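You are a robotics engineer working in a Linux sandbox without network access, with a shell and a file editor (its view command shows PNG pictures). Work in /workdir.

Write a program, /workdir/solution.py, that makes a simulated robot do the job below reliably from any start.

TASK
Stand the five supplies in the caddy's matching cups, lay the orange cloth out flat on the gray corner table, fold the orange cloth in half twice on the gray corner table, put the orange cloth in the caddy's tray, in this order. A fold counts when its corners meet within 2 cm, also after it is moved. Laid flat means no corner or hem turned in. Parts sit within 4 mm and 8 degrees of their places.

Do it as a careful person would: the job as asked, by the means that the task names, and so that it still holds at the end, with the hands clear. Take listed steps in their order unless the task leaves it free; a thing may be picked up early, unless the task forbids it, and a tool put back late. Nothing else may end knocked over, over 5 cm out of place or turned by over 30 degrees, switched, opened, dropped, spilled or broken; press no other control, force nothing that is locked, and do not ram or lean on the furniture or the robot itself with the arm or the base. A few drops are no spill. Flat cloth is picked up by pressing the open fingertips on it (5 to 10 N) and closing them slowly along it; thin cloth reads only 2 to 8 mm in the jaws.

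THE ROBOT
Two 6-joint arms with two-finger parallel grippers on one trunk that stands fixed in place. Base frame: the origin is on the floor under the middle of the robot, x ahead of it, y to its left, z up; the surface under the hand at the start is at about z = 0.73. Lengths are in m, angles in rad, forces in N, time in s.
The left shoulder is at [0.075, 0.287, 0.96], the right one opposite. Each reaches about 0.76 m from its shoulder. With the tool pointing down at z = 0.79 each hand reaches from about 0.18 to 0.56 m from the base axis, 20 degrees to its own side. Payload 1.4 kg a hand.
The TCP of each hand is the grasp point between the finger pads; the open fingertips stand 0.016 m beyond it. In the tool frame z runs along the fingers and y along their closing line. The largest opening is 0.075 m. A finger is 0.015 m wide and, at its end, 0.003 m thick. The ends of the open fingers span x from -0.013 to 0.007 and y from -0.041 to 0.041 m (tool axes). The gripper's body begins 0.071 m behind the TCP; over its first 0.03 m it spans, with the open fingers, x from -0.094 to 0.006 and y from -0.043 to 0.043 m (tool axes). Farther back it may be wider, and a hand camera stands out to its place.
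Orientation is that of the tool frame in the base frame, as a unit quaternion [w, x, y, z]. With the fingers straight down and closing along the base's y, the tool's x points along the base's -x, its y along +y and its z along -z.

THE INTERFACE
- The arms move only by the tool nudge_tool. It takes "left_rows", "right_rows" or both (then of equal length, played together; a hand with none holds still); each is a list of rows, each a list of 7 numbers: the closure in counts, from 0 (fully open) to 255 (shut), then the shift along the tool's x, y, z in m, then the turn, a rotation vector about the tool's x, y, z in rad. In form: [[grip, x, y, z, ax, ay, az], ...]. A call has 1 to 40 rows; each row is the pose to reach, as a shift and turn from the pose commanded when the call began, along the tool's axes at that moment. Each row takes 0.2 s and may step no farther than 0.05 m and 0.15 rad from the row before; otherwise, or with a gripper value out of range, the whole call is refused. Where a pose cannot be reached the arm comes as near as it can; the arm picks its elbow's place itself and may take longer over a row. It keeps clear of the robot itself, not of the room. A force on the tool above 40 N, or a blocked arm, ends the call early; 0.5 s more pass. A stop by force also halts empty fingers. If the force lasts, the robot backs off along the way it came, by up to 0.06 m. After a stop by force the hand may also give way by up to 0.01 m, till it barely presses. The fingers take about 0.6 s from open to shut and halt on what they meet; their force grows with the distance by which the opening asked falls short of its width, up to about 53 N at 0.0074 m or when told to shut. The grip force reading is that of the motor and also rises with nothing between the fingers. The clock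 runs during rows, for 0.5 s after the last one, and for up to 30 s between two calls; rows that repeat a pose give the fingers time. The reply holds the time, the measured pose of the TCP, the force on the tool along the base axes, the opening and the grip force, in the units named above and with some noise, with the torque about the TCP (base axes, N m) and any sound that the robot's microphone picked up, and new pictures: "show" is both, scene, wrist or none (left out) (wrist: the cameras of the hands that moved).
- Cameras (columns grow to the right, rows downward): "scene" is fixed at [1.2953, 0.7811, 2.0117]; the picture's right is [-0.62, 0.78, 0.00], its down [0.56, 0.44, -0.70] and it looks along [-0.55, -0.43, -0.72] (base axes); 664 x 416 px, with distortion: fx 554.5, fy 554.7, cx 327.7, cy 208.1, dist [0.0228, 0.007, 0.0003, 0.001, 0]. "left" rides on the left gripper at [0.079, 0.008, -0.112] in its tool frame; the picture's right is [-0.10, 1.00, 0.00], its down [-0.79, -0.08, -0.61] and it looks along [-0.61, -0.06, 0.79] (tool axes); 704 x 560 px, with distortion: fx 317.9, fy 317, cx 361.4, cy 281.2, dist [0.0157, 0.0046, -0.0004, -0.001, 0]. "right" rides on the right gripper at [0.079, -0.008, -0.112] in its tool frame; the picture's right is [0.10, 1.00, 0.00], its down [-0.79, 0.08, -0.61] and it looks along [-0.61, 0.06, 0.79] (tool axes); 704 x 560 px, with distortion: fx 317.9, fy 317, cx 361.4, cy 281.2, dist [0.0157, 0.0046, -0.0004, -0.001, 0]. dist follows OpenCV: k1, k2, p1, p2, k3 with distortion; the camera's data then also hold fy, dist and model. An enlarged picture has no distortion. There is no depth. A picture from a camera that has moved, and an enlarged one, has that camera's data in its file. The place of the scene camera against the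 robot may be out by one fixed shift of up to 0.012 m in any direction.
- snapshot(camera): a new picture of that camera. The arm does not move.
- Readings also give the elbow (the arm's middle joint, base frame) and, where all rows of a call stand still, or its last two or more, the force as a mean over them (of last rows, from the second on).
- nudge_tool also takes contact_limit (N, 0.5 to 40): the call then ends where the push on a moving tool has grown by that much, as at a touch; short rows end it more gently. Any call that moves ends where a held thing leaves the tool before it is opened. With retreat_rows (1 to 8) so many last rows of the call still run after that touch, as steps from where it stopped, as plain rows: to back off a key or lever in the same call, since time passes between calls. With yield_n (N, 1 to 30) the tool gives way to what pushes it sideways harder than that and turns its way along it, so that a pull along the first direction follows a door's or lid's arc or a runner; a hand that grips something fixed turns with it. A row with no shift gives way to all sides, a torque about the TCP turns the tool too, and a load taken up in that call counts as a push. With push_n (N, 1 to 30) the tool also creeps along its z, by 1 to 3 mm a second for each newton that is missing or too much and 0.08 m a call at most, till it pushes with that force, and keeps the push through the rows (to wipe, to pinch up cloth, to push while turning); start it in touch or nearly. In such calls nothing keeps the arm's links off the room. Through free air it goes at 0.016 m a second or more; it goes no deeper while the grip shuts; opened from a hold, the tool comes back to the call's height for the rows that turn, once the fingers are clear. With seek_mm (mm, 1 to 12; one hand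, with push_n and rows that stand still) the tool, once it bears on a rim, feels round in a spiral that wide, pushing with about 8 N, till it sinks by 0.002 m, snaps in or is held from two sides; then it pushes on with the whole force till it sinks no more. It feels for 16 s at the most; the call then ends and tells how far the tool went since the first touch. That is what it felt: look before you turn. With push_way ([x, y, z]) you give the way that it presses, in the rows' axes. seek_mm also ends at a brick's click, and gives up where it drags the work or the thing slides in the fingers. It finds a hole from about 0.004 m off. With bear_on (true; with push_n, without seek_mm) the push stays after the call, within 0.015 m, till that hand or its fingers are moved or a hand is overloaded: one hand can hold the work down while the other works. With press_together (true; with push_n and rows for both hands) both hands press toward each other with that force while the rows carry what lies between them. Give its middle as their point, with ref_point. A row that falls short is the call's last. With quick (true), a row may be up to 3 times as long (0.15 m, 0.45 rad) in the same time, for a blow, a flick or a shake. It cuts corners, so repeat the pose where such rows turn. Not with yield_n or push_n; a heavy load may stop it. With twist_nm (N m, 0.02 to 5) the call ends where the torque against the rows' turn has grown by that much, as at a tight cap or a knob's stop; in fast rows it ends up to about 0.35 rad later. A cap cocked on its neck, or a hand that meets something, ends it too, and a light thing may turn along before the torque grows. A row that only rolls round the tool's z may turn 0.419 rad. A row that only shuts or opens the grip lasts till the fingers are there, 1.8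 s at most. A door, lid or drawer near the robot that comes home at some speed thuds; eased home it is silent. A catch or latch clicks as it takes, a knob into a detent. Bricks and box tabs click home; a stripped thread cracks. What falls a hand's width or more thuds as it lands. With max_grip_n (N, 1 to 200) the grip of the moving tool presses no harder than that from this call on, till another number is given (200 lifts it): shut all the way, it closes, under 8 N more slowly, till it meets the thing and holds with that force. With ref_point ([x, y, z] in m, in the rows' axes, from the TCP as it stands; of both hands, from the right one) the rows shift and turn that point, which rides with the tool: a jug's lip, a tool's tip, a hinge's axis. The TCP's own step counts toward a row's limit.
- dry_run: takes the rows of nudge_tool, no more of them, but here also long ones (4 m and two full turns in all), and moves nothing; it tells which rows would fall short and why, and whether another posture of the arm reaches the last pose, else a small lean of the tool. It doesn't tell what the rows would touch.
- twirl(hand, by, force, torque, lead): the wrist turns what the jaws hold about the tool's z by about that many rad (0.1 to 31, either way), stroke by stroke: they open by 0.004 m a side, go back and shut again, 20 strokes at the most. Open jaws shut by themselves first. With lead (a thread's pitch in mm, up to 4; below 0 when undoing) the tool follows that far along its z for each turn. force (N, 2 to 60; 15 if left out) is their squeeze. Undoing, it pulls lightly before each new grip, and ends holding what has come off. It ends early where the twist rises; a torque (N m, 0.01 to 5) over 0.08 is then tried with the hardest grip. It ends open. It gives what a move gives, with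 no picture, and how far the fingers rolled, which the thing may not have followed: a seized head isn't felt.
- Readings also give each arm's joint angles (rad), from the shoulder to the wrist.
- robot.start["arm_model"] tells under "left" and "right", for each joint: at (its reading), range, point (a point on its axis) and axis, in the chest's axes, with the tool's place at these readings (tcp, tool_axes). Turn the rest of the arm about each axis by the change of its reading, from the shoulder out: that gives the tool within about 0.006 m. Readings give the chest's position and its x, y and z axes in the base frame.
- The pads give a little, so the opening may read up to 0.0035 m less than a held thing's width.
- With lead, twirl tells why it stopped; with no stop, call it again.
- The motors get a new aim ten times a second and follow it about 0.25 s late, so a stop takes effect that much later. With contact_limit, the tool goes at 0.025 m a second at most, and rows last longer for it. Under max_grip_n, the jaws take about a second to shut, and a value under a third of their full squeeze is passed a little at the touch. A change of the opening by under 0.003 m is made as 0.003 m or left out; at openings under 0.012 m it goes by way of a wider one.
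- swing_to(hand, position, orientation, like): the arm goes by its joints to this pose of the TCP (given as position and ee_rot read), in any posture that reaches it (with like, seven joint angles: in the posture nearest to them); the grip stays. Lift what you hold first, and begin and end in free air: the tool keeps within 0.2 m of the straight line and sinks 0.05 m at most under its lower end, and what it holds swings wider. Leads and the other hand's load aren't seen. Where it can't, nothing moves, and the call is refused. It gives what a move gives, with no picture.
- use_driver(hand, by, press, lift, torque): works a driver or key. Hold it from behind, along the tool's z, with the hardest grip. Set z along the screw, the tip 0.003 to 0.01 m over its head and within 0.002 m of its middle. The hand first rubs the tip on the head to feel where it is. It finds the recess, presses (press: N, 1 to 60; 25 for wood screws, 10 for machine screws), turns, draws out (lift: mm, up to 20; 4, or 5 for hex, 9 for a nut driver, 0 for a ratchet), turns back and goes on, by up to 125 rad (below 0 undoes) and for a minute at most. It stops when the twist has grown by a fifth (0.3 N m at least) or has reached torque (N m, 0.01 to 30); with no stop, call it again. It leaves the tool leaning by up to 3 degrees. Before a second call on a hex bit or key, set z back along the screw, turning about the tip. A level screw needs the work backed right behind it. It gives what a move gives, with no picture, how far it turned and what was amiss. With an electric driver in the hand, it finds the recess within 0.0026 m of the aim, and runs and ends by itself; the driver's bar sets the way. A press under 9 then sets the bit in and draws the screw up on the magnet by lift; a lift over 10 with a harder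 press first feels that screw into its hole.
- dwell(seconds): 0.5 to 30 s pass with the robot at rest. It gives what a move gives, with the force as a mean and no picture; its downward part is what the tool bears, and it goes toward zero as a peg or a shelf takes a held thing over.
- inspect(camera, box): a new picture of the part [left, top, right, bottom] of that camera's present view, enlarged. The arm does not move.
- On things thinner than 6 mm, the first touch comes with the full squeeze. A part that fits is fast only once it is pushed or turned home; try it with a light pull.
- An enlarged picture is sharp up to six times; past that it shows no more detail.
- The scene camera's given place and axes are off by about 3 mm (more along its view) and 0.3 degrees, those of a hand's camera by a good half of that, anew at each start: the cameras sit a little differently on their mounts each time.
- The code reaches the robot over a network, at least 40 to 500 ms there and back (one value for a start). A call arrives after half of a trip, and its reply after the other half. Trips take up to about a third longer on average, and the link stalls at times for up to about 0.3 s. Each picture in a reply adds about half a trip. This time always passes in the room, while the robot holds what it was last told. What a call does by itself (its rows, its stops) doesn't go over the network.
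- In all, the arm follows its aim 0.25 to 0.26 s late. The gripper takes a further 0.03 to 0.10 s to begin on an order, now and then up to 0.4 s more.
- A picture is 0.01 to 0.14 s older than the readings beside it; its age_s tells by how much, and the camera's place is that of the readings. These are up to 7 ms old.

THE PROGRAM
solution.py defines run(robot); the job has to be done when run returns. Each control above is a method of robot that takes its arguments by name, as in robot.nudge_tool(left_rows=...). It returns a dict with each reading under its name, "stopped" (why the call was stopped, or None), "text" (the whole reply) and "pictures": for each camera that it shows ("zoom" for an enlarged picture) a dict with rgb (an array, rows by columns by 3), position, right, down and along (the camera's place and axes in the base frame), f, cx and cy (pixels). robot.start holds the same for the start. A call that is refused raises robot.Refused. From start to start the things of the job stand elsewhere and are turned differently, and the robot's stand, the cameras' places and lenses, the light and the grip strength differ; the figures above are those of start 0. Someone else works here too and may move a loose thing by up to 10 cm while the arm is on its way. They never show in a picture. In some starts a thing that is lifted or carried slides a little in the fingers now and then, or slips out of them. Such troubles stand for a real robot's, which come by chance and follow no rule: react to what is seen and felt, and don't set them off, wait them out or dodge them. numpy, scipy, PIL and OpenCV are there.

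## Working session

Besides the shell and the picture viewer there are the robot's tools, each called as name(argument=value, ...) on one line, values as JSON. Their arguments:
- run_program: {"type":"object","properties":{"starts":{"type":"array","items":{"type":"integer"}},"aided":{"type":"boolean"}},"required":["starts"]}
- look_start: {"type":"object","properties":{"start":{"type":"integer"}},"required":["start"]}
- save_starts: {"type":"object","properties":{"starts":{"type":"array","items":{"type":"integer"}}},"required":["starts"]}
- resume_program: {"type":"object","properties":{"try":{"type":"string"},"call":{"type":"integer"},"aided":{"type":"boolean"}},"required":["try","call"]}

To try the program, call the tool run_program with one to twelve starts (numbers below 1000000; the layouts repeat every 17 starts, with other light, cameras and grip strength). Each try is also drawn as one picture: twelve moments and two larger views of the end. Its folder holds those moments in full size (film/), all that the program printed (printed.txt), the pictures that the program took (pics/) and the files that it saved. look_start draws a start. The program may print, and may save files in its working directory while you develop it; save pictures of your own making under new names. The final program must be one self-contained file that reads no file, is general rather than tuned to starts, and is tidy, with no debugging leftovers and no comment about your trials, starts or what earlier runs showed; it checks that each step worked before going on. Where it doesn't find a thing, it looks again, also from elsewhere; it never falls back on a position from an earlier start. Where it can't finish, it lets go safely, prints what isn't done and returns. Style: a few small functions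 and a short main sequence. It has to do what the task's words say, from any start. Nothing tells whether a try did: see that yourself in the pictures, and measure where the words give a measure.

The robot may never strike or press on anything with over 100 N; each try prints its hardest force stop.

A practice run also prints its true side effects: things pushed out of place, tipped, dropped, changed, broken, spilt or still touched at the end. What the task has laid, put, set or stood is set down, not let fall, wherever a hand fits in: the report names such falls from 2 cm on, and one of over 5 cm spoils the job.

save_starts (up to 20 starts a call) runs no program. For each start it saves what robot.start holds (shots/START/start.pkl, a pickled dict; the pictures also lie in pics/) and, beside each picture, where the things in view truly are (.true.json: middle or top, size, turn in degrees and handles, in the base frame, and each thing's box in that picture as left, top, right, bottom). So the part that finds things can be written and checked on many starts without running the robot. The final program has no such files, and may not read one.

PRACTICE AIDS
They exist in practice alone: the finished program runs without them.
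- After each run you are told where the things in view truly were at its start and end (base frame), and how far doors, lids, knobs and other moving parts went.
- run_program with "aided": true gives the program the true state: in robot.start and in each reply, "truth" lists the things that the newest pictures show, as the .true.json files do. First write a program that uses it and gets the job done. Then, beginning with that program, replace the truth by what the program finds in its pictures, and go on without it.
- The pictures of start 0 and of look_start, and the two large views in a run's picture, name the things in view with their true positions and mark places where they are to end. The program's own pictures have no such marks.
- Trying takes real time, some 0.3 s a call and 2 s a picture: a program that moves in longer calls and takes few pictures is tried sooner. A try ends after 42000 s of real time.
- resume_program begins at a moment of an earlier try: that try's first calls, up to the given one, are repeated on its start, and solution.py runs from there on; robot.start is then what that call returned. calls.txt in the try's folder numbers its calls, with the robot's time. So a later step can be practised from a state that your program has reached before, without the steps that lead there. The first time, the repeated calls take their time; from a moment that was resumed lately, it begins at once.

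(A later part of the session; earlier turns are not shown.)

```bash
cd /workdir; cat src/a_base.py
```

```text
"""Stands five supplies in a caddy's cups, lays a cloth flat, folds it twice and puts it in the caddy's tray.

Everything is found with the hand cameras. The caddy doubles as the calibration target of both arms.
A pose is a pair (position, axes as the columns of a matrix) in the base frame.
"""
import contextlib
import copy
import itertools

import cv2
import numpy as np
from scipy.linalg import block_diag
from scipy.ndimage import gaussian_filter1d, map_coordinates
from scipy.optimize import least_squares
from scipy.spatial import ConvexHull
from scipy.spatial.transform import Rotation

TABLE = .73
TRANSIT = TABLE + .2
UP = np.array([0., 0., 1.])
FULL_OPENING = .075
FINGERTIP = .016
CAMERA = np.array([.079, 0, -.112])
HUES = dict(red=(2, 14, .3), yellow=(52, 12, .4), green=(125, 38, .15),  # hue, spread, least saturation
            teal=(186, 17, .2), blue=(218, 16, .3), purple=(266, 24, .25))


class Failed(Exception):
    """A step did not work."""


# ---------------------------------------------------------------- geometry

def turn(vector):
    return Rotation.from_rotvec(vector).as_matrix()


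def turn_of(matrix):
    return Rotation.from_matrix(matrix).as_rotvec()


def norm(v):
    return np.linalg.norm(v, axis=-1)


def unit(v):
    return v / (norm(v)[..., None] + 1e-12)


def way(heading):
    return np.array([np.cos(heading), np.sin(heading), 0.])


def heading_of(v):
    return np.arctan2(v[1], v[0])


def level(point, z):
    return np.array([point[0], point[1], z])


def hand_axes(heading, tilt=0.):
    """Tool axes with the fingers down, leaning toward `heading` by `tilt`, and the camera behind them."""
    return turn(heading * UP) @ np.diag([-1., 1., -1.]) @ turn([0, -tilt, 0])


def frame_of(axis, side):
    """Axes with z along `axis` and y as near to `side` as can be."""
    x = unit(np.cross(side, axis))
    return np.transpose([x, np.cross(unit(axis), x), unit(axis)])


def raised(pose, by):
    return pose[0] + by * UP, pose[1]


def twisted(pose, twist):
    return pose[0] + twist[:3], turn(twist[3:]) @ pose[1]


def between(a, b, share):
    return a[0] + share * (b[0] - a[0]), a[1] @ turn(share * turn_of(a[1].T @ b[1]))


def apart(a, b):
    """How far two poses differ, a turn of 1 rad counting as 6 cm."""
    return norm(a[0] - b[0]) + .06 * norm(turn_of(a[1].T @ b[1]))


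def lever(point, pivot):
    """Maps a small shift and turn about `pivot` to the twist that it gives at `point`."""
    return np.block([[np.eye(3), np.cross(point - pivot, np.eye(3))], [np.zeros((3, 3)), np.eye(3)]])


def cross_entropy(score, mean, cov, floor, rounds, count=600):
    """Maximises score(samples, round) by refitting a Gaussian to its best samples."""
    rng = np.random.default_rng(0)
    for step in range(rounds):
        samples = rng.multivariate_normal(mean, cov, count)
        best = samples[np.argsort(-score(samples, step))[:count // 25]]
        mean, cov = best.mean(0), 1.5 * np.cov(best.T) + np.diag(np.square(floor))
    return mean


# ---------------------------------------------------------------- the robot

def box(x, y, z):
    return np.array(list(itertools.product(x, y, z)))


def hand_parts(opening):
    """The corners of the hand's convex parts in the tool frame: fingertips, finger roots, plate, motors and camera."""
    knuckle = box((-.035, .007), (0, .008), [-.012])
    tip = np.r_[box((-.013, .005), (0, .003), [FINGERTIP]), knuckle]
    root = np.r_[knuckle, box((-.098, .007), (0, .025), (-.05, -.06))]
    return [(part + [0, opening / 2, 0]) * [1, side, 1] for part in (tip, root) for side in (1, -1)] + [
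        box((-.098, .007), (-.045, .045), (-.061, -.1)), box((-.11, .02), (-.065, .065), (-.13, -.22)),
        np.r_[CAMERA + box((-.012, .012), (-.02, .02), (-.012, .012)), box([0], (-.02, .02), (-.085, -.125))]]


class Arm:
    """One arm: its kinematics, its latest readings and how far these are from the truth."""
    JOINTS = [0, 1, 3, 4, 5, 6]
    MASSES = np.array([1.4, 1., .45, .4, .7])
    SAG = np.array([0, .4, .4, 8, 13, 0]) * 1e-3
    STIFFNESS = np.array([80, 80, 80, 20, 10, 10])
    BACKLASH = np.array([1.7, .4, 0, .3, .5, .8]) * 1e-3

    def __init__(self, side, start, errors):
        model, chest = start['arm_model'][side], np.array(start['chest position'])
        self.side, self.errors = side, errors
        self.zero, self.limits, points, axes = (np.array(model[k])[self.JOINTS] for k in ('at', 'range', 'point', 'axis'))
        self.points, self.axes = points + chest, unit(axes)
        self.tool = model['tcp'] + chest, Rotation.from_matrix(np.transpose(model['tool_axes'])).as_matrix()
        self.limits[2, 0] = .38  # keeps the elbow from straightening
        self.shoulder, self.opening = self.points[0], FULL_OPENING
        self.q, self.last_way = self.zero, np.zeros(6)
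        self.read(start)

    def read(self, reply):
        q = np.array(reply[self.side + '_joint angles'])[self.JOINTS]
        self.last_way = np.where(abs(q - self.q) > .002, np.sign(q - self.q), self.last_way)
        self.q, self.width, self.push = q, reply[self.side + '_width'], reply[self.side + '_wrist_force'][2]
        w, *xyz = reply[self.side + '_ee_rot']
        self.reading = np.array(reply[self.side + '_position']), Rotation.from_quat([*xyz, w]).as_matrix()

    def chain(self, q):
        """The tool's pose, and a point on and the direction of each joint's axis."""
        axes, shift, points, lines = np.eye(3), np.zeros(3), [], []
        for line, point, angle in zip(self.axes, self.points, q - self.zero):
            points.append(axes @ point + shift)
            lines.append(axes @ line)
            axes = axes @ cv2.Rodrigues(line * angle)[0]
            shift = points[-1] - axes @ point
        return (axes @ self.tool[0] + shift, axes @ self.tool[1]), np.array(points), np.array(lines)

    def solve(self, pose, q=None, margin=.07):
        """Joint angles that reach the pose (near q, if that is given), or None."""
        if q is None:
            swing = heading_of(pose[0] - self.shoulder) - heading_of(self.tool[0] - self.shoulder)
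            q = np.r_[self.zero[0] + swing * self.axes[0, 2], .6, 1.4, 1., self.zero[4], 0]
        for _ in range(25):
            (p, axes), points, lines = self.chain(q)
            miss = np.r_[pose[0] - p, cv2.Rodrigues(pose[1] @ axes.T)[0].ravel()]
            if abs(miss).max() < 5e-4:
                return q
            jacobian = np.c_[np.cross(lines, p - points), lines]
            step = np.linalg.solve(jacobian @ jacobian.T + 2e-4 * np.eye(6), jacobian @ miss)
            q = np.clip(q + step * min(1, .6 / abs(step).max()), self.limits[:, 0] + margin, self.limits[:, 1] - margin)
        return None

    def reaches(self, pose, margin=.1):
        """Whether the tool can truly be brought to the pose, with the joints so far from their ends."""
        q = self.solve(pose, margin=0)
        return q is not None and self.solve(twisted(pose, -self.error_at(q)), q, margin) is not None

    def leaned(self, pose):
        """The pose with the fingers swung outward just enough to be in reach."""
        axis = np.cross(way(heading_of(pose[0] - self.shoulder)), UP)
        options = ((pose[0], turn(angle * axis) @ pose[1]) for angle in np.arange(0, 1, .1))
        return next((option for option in options if self.reaches(option, .12)), pose)

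    def route(self, pose, height):
        """Poses that lead straight up to `height`, across as the joints would go, and straight down to the pose."""
        ends = [[self.leaned((level(p, max(p[2], z)), axes)) for z in (min(p[2] + .04, height), height)] for p, axes in (self.pose, pose)]
        a, b = (self.solve(end[1], margin=0) for end in ends)
        across = [] if a is None or b is None else [self.chain(a + share * (b - a))[0] for share in (.25, .5, .75)]
        stops = ends[0] + [self.leaned((level(p, max(p[2], height)), axes)) for p, axes in across] + ends[1][::-1] + [pose]
        return [b for a, b in zip([self.pose] + stops, stops) if apart(a, b) > .001] or [pose]

    def reading_after(self, turns):
        """What the reading will be once the joints have turned by so much."""
        (p, axes), (q, turned) = self.chain(self.q)[0], self.chain(self.q + turns)[0]
        return self.reading[0] + q - p, turned @ axes.T @ self.reading[1]

    def straining(self, force):
        """The reading to aim for so that the soft joints push on what the fingertips touch with this force."""
        (p, axes), points, lines = self.chain(self.q)
        return self.reading_after(np.cross(lines, p + FINGERTIP * axes[:, 2] - points) @ force / self.STIFFNESS)

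    def steering(self, point, shift):
        """The reading that shifts a point riding with the hand: by the wrist alone if only x and y are given,
        and never by the elbow, which moves in jerks."""
        _, points, lines = self.chain(self.q)
        used = [0, 0, 0, 1, 1, 0] if len(shift) == 2 else [1, 1, 0, 1, 0, 0]
        return self.reading_after(shift @ np.linalg.pinv(np.cross(lines, point - points)[:, :len(shift)] * np.c_[used]))

    def shapes(self):
        p, axes = self.pose
        return [p + part @ axes.T for part in hand_parts(self.width)]

    def error_model(self, q):
        """The twist from read to true pose is known + gain @ errors (joint offsets, then the arm's seat)."""
        (p, axes), points, lines = self.chain(q)
        jacobian = np.c_[np.cross(lines, p - points), lines].T
        centres = np.array([points[1:3].mean(0), points[2:4].mean(0), points[4], points[5], p + axes @ [-.03, 0, -.09]])
        load = [(np.cross(centres[max(j - 1, 0):] - points[j], -9.81 * UP) @ lines[j]) @ self.MASSES[max(j - 1, 0):]
                for j in range(6)]
        return jacobian @ (self.SAG * load - self.BACKLASH * self.last_way), np.c_[jacobian, lever(p, self.shoulder)]

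    def error_at(self, q):
        known, gain = self.error_model(q)
        return known + gain @ self.errors

    @property
    def pose(self):
        return twisted(self.reading, self.error_at(self.q))

    def readings_for(self, poses):
        """What the readings will be when the tool truly is at these poses."""
        q, result = self.q, []
        for pose in poses:
            solved = self.solve(twisted(pose, -self.error_at(q)), q, 0)
            q = q if solved is None else solved
            result.append(twisted(pose, -self.error_at(q)))
        return result

    def rows(self, readings, opening=None):
        """The rows that lead through these readings while the fingers go evenly to the opening."""
        (p, axes), rows, spin = self.reading, [], np.zeros(3)
        openings = np.linspace(self.opening, self.opening if opening is None else opening, len(readings) + 1)[1:]
        for (position, turned), self.opening in zip(readings, openings):
            short = turn_of(axes.T @ turned)
            spin = min(short, short - 2 * np.pi * unit(short), key=lambda v: norm(v - spin))
            rows.append(np.r_[255 * np.clip(1 - self.opening / FULL_OPENING, 0, 1), (position - p) @ axes, spin].tolist())
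        return rows


class Rig:
    """Both arms and one Kalman filter for the caddy's place (x, y, yaw) and the arms' errors."""
    ARM_SPREAD = [.012, .012, .012, .04, .04, .045, .015, .01, .006, .012, .018, .012]

    def __init__(self, robot):
        self.robot, self.supplies, self.soft = robot, new_supplies(), np.zeros((0, 3))
        self.state = np.zeros(27)
        self.cov = np.diag(np.r_[.02, .02, .1, self.ARM_SPREAD, self.ARM_SPREAD]) ** 2
        self.slots = dict(left=slice(3, 15), right=slice(15, 27))
        self.left, self.right = self.arms = [Arm(side, robot.start, self.state[slot]) for side, slot in self.slots.items()]
        for arm in self.arms:  # the tool's position, unlike its axes, is read to some millimetres
            self.update(self.gain(arm, arm.error_model(arm.q)[1])[:3], np.zeros(3), np.eye(3) * .006 ** 2)

    def gain(self, arm, part):
        whole = np.zeros((6, 27))
        whole[:, self.slots[arm.side]] = part
        return whole

    def update(self, gain, surprise, noise):
        blend = self.cov @ gain.T @ np.linalg.inv(gain @ self.cov @ gain.T + noise)
        self.state += blend @ surprise
        self.cov -= blend @ gain @ self.cov
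        return gain @ blend @ surprise

    @property
    def caddy(self):
        return level(self.state, TABLE), turn(self.state[2] * UP)

    def play(self, tracks, opening=None, **options):
        """One call that takes each arm through its list of readings."""
        reply = self.robot.nudge_tool(**{arm.side + '_rows': arm.rows(track, opening) for arm, track in tracks.items()}, **options)
        for arm in self.arms:
            arm.read(reply)
        return reply

    def move(self, paths, step=.035, **options):
        """Takes each arm through its list of poses, all in step. Returns why that was cut short, or None."""
        marks = {arm: [arm.reading] + arm.readings_for(poses) for arm, poses in paths.items()}
        tracks = {arm: [] for arm in paths}
        for legs in zip(*(zip(m, m[1:]) for m in marks.values())):
            count = 1 + int(max(max(norm(b[0] - a[0]) / step, norm(turn_of(a[1].T @ b[1])) / .12) for a, b in legs))
            for arm, (a, b) in zip(paths, legs):
                tracks[arm] += [between(a, b, (k + 1) / count) for k in range(count)]
        for first in range(0, len(tracks[arm]), 26):
            part = {arm: track[first:first + 26] for arm, track in tracks.items()}
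            stopped = self.play(part, **options)['stopped']
            if stopped or any(norm(arm.reading[0] - track[-1][0]) > .03 for arm, track in part.items()):
                return stopped or 'fell short'

    def allows(self, paths):
        """Whether the robot would follow the paths without coming too near to itself."""
        rows = {arm.side + '_rows': arm.rows(arm.readings_for(poses)) for arm, poses in paths.items()}
        try:
            return 'fall short' not in self.robot.dry_run(**rows)['text']
        except self.robot.Refused:
            return False

    def settle(self, targets, within=.002, tries=4):
        """Repeats small moves till the soft arms have truly arrived."""
        for _ in range(tries):
            off = {arm: [pose] for arm, pose in targets.items() if apart(arm.pose, pose) > within}
            if off:
                self.move(off, step=.02)

    def press(self, arms, force):
        """Bears down with so many newtons more; with None, takes off whatever push the arms now have."""
        aims = {arm: arm.straining(UP * (max(arm.push, 0) if force is None else -force)) for arm in arms}
        return self.play({arm: [between(arm.reading, aims[arm], k / 4) for k in (1, 2, 3, 4)] for arm in arms})

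    def set_fingers(self, arms, opening, rows=1, **options):
        return self.play({arm: [arm.reading] * rows for arm in arms}, opening, **options)

    def look(self, arm):
        return View(arm, self.play({arm: [arm.reading]}, show='wrist')['pictures'][arm.side])


class View:
    """A hand camera's picture, undistorted, with the hand's pose and a mask of what the hand leaves free."""

    def __init__(self, arm, picture):
        self.arm, self.reading, self.error = arm, arm.reading, arm.error_model(arm.q)
        self.correction = np.zeros(6)
        p, axes = arm.reading
        self.mount = (picture['position'] - p) @ axes, axes.T @ np.transpose([picture[k] for k in ('right', 'down', 'along')])
        self.lens = np.array([[picture['f'], 0, picture['cx'] - .5],
                              [0, picture.get('fy', picture['f']), picture['cy'] - .5], [0, 0, 1]])
        self.rgb, self.whole = (cv2.undistort(image, self.lens, np.array(picture.get('dist', [0.] * 5)))
                               for image in (picture['rgb'], np.ones(picture['rgb'].shape[:2], np.uint8)))
        self.hand = [self.pixels(part) for part in hand_parts(arm.width)[:5]]
        self.free, self.maps = self.without([]).free, {}

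    def without(self, shapes, hand=True):
        """The same view with these convex sets of points masked out, and its own hand too unless told otherwise."""
        view, free = copy.copy(self), self.whole.copy()
        ahead = self.pose[1] @ self.mount[1][:, 2]
        for pixels in hand * self.hand + [self.project(points) for points in shapes if ((points - self.eye) @ ahead).min() > .02]:
            cv2.fillConvexPoly(free, cv2.convexHull(pixels.round().astype(np.int32)), 0)
        view.free, view.maps = cv2.erode(free, np.ones((5, 5), np.uint8), borderValue=0), {}
        return view

    @property
    def pose(self):
        return twisted(self.reading, self.error[0] + self.error[1] @ self.arm.errors + self.correction)

    @property
    def eye(self):
        p, axes = self.pose
        return p + axes @ self.mount[0]

    def pixels(self, local):
        seen = (local - self.mount[0]) @ self.mount[1] @ self.lens.T
        return seen[..., :2] / np.maximum(seen[..., 2:], .01)

    def project(self, points):
        p, axes = self.pose
        return self.pixels((points - p) @ axes)

    def ground(self, pixels, z=TABLE):
        """Where the pixels' rays meet the level plane at height z."""
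        rays = np.c_[pixels, np.ones(len(pixels))] @ (self.pose[1] @ self.mount[1] @ np.linalg.inv(self.lens)).T
        return self.eye + rays * (z - self.eye[2]) / np.minimum(rays[:, 2:], -.05)

    def colour(self, name):
        """How surely each pixel has the named colour, from 0 to 1."""
        if name not in self.maps:
            smooth = cv2.GaussianBlur(self.rgb, (0, 0), .7).astype(np.float32) / 255
            h, s, v = cv2.split(cv2.cvtColor(smooth, cv2.COLOR_RGB2HSV))
            if name == 'white':
                pale = v * (1 - 1.5 * s)
                share = np.clip(2.5 * pale / np.median(pale[(s < .25) & (v > .25)]) - 2.6, 0, 1)
            elif name == 'orange':  # its saturation, with the table taken as neutral gray
                h, s, v = cv2.split(cv2.cvtColor(smooth / np.median(smooth[(s < .25) & (v > .25)], 0), cv2.COLOR_RGB2HSV))
                share = s * (abs(h - 27) < 13) * (v > .65)
            else:
                hue, spread, saturation = HUES[name]
                share = np.exp(-(((h - hue + 180) % 360 - 180) / spread) ** 4)
                share *= np.clip((s - saturation) / .2, 0, 1) * np.clip(v / .08 - .5, 0, 1)
            self.maps[name] = share
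        return self.maps[name] * self.free

    def layers(self, name, blur):
        """Red, green, blue and the share of the named colour or of a white label on it, blurred."""
        if (name, blur) not in self.maps:
            share = self.colour(name)
            share = np.maximum(share, .8 * self.colour('white') * cv2.dilate(share, np.ones((41, 41), np.uint8)))
            self.maps[name, blur] = cv2.GaussianBlur(np.float32(np.dstack([self.rgb, share])), (0, 0), .8 * blur)
        return self.maps[name, blur]


def sample(image, pixels):
    return map_coordinates(image, np.moveaxis(pixels[..., ::-1], -1, 0), order=1)


def plane(z, cell, low=(.1, -.9), high=(.9, .75)):
    """A grid of points on a level plane; its rows run along x."""
    x, y = np.meshgrid(np.arange(low[0], high[0], cell), np.arange(low[1], high[1], cell), indexing='ij')
    return np.stack([x, y, np.full_like(x, z)], -1)


def look_at(point, heading, tilt, distance, lead=.28):
    """The pose from which the point is seen `lead` rad ahead of the fingers' direction."""
    axes = hand_axes(heading, tilt)
    return point - axes @ (CAMERA + distance * np.array([-np.sin(lead), 0, np.cos(lead)])), axes


# ---------------------------------------------------------------- the caddy

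CUPS = dict(blue=(.0915, .0125), red=(.057, .010), yellow=(.012, .023), purple=(-.0375, .0145), white=(-.084, .020))
CUP_ROW, RIM, FLOOR = .102, .024, .004
PLATE, TRAY_END = (.107, .135), .065
CONTRAST = dict(green=(-.5, 1, -.5), blue=(0, -.7, 1), red=(1, -1, 0), yellow=(1, 0, -.3),
                purple=(.5, -.7, .7), white=(.5, 0, .5))


def caddy_outline(eye):
    """Points, tangents and colours of the caddy's silhouette and cup rims seen from `eye`, all in its own frame."""
    (x, y), found = PLATE, []
    corners = np.array([(-x, -y, 0), (x, -y, 0), (x, TRAY_END, 0), (x, y, 0), (-x, y, 0), (-x, TRAY_END, 0), (-x, -y, 0)])
    for a, b, height in zip(corners, corners[1:], (RIM, RIM, FLOOR, FLOOR, FLOOR, RIM)):
        along = unit(b - a)
        facing = (eye - a) @ np.cross(along, UP) > 0
        for point in a + np.arange(.015, norm(b - a) - .01, .008)[:, None] * along:
            if not (facing and point[1] == -y and abs(point[0]) < .07):  # the label breaks this edge
                found.append((point + UP * (.0015 if facing else height - .0005), along, 'green'))
    for name, (x, radius) in CUPS.items():
        for out in map(way, np.arange(20) * np.pi / 10):
            found.append(([x, CUP_ROW, RIM - .0005] + out * (radius + .0011), np.cross(UP, out), name))
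    return map(np.array, zip(*found))


def search_caddy(view):
    """The caddy's rough x, y and yaw by matching its plan against the view, and how well that matches."""
    cell = .005
    grid = plane(TABLE + .015, cell)
    pixels = view.project(grid)
    layers = [2 * view.colour('green') - view.free, sum(view.colour(name) for name in CUPS if name != 'white')]
    seen = np.float32([sample(layer, pixels) for layer in layers])
    patch, results = plane(0, cell, (-.2, -.2), (.2025, .2025)), []
    for yaw in np.arange(-np.pi, np.pi, .07):
        x, y, _ = np.moveaxis(patch @ turn(yaw * UP), -1, 0)
        outside = np.maximum(abs(x) - PLATE[0], abs(y) - PLATE[1])
        cups = np.any([np.hypot(x - at, y - CUP_ROW) < radius + .008 for at, radius in CUPS.values()], 0)
        plan = np.float32([(outside < 0) * ~cups * 1. - (outside > 0) * (outside < .025), 3. * cups])
        match = sum(cv2.filter2D(a, -1, b, borderType=cv2.BORDER_CONSTANT) for a, b in zip(seen, plan))
        results.append((match.max() / (outside < 0).sum(), *grid.reshape(-1, 3)[match.argmax(), :2], yaw))
    return max(results)


def fit_caddy(view, caddy, cov):
    """The twist of the hand that lays the caddy's outline on the picture, and its covariance; or None."""
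    origin, axes = caddy
    p, hand = view.pose
    points, tangents, names = caddy_outline((view.eye - origin) @ axes)
    points, tangents, edge = points @ axes.T + origin, tangents @ axes.T, names == 'green'

    def seen(places, twists):
        return view.pixels((places - p - twists[..., None, :3]) @ turn(twists[..., 3:]) @ hand)

    across = .006 * np.cross(tangents[edge], UP)

    def overlap(twists, step):
        blur = lambda image: cv2.GaussianBlur(image, (0, 0), max(6 - step, 1.5))
        green = blur(view.colour('green') - .5 * view.free)
        total = (sample(green, seen(points[edge] - across, twists)) - sample(green, seen(points[edge] + across, twists))).sum(1)
        for name in CUPS:
            total += sample(blur(view.colour(name)), seen(points[names == name], twists)).sum(1) * (.6 if name == 'white' else 2)
        return total - .5 * (twists @ np.linalg.inv(cov) * twists).sum(1)

    twist = cross_entropy(overlap, np.zeros(6), cov, [.0007] * 3 + [.002] * 3, 8)
    weights, prior = np.array([CONTRAST[name] for name in names]), np.linalg.cholesky(np.linalg.inv(4 * cov)).T
    for reach in 6, 4, 3, 2.5:
        at = seen(points, twist)
        along = unit(seen(points + 1e-4 * tangents, twist) - at)
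        targets, normals, ok = trace(view, at, along, reach, weights, ~edge)

        def misses(x):
            return ((seen(points, x) - targets) * normals).sum(1)[ok]

        fit = least_squares(lambda x: np.r_[misses(x), .5 * prior @ x], twist, loss='cauchy', f_scale=max(.4, reach / 8), x_scale=.01)
        twist = fit.x
    good = abs(misses(twist)) < 1.2
    visible = sample(view.free, at) > .9
    if good.sum() < max(30, .45 * visible.sum()) or (~edge[ok] & good).sum() < .17 * (visible & ~edge).sum() - 4:
        return None
    return twist, .6 ** 2 * np.linalg.inv(fit.jac.T @ fit.jac)


def trace(view, at, along, reach, weights=None, ridge=None):
    """Looks across each point of an outline for any edge nearby, or for a falling edge or a ridge of weighted colours."""
    normals = along[:, ::-1] * [-1, 1]
    offsets = np.arange(-reach - 4, reach + 4.01, .125)
    line = at[:, None] + normals[:, None] * offsets[:, None]
    image = view.rgb.astype(np.float32)
    values = sum(cv2.remap(image, np.float32(line + k * along[:, None]), None, cv2.INTER_CUBIC) for k in (-1, 0, 1)) / 3
    slope, bend = 8 * gaussian_filter1d(values, 7, 1, 1), 64 * gaussian_filter1d(values, 10, 1, 2)
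    strength = norm(slope) if weights is None else -(np.where(ridge[:, None, None], bend, slope) * weights[:, None]).sum(2)
    strength = strength[:, 32:-32]
    best = strength.argmax(1)
    ok = (strength.max(1) > 3) & (best > 0) & (best < strength.shape[1] - 1) & (sample(view.free, line).min(1) > 0)
    return at + normals * offsets[32 + best, None], normals, ok


def sight_caddy(rig, views, in_front=()):
    """Refines the filter and the views' own poses by the caddy in them, searching the first anew if that has moved."""
    noise = np.diag([.001] * 3 + [.0025] * 3) ** 2
    place, cov = rig.state[:3], rig.cov.copy()
    in_front = [*in_front, *(s.surface(s.in_cup(rig.caddy)) for s in rig.supplies if s.done)]
    for anew in (False, True) if place.any() else (True,):
        if anew:
            match, *place = search_caddy(views[0])
            if match < .3:
                return False
            cov[:3], cov[:, :3] = 0, 0
            cov[:3, :3] = np.diag([.012, .012, .07]) ** 2
        origin, sightings = level(place, TABLE), []
        for view in views:
            gain = rig.gain(view.arm, view.error[1])
            gain[:, :3] = -lever(view.pose[0], origin)[:, [0, 1, 5]]
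            expected = gain @ cov @ gain.T + noise
            clear = view.without(in_front + [shape for other in rig.arms if other is not view.arm for shape in other.shapes()])
            fit = fit_caddy(clear, (origin, turn(place[2] * UP)), expected + 4 * noise)
            if fit and (anew or fit[0] @ np.linalg.solve(expected + fit[1], fit[0]) < 40):
                sightings.append((view, gain, fit[0], noise + fit[1]))
        if sightings:
            seen, gains, twists, noises = zip(*sightings)
            rig.state[:3], rig.cov = place, cov
            explained = rig.update(np.concatenate(gains), np.concatenate(twists), block_diag(*noises))
            for view, correction in zip(seen, twists - explained.reshape(-1, 6)):
                view.correction = correction
            return True
    return False


def visit(rig, arm, poses):
    """Takes the arm to the first of the poses that it can reach; tells whether there was one."""
    for pose in poses:
        path = arm.reaches(pose, .07) and {arm: arm.route(pose, TRANSIT)}
        if path and rig.allows(path):
            rig.move(path, step=.045)
            return True
    return False


def park(rig, *arms):
    """Raises the hands and takes them to their own sides."""
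    homes = {arm: (np.array([.28, 1.4 * arm.shoulder[1], 1.02]), hand_axes(0)) for arm in arms}
    rig.move({arm: [arm.leaned((level(arm.pose[0], max(arm.pose[0][2], .96)), arm.pose[1])), homes[arm]] for arm in arms}, step=.045)


def calibrate(rig, arm):
    """Views the caddy from several sides, till its place and this arm's errors are known."""
    sightings = 0
    for swing, tilt, shift in (0, .2, 0), (.9, .15, .15), (-.9, .15, -.15), (0, .6, .3), (.5, .45, -.3), (-.5, .45, 0), (0, 0, 0):
        point = rig.caddy[0] if rig.state[:3].any() else np.array([.42, -.18 + shift, TABLE])
        heading = heading_of(point - arm.shoulder)
        if visit(rig, arm, (look_at(point, heading + swing * less, tilt + more, .37)
                            for less in (1, .6) for more in (0, .2, -.2, -.4, .4))):
            sightings += sight_caddy(rig, [rig.look(arm)])
        if sightings == 4:
            return
    if sightings < 2:
        raise Failed('the caddy was not found')
```

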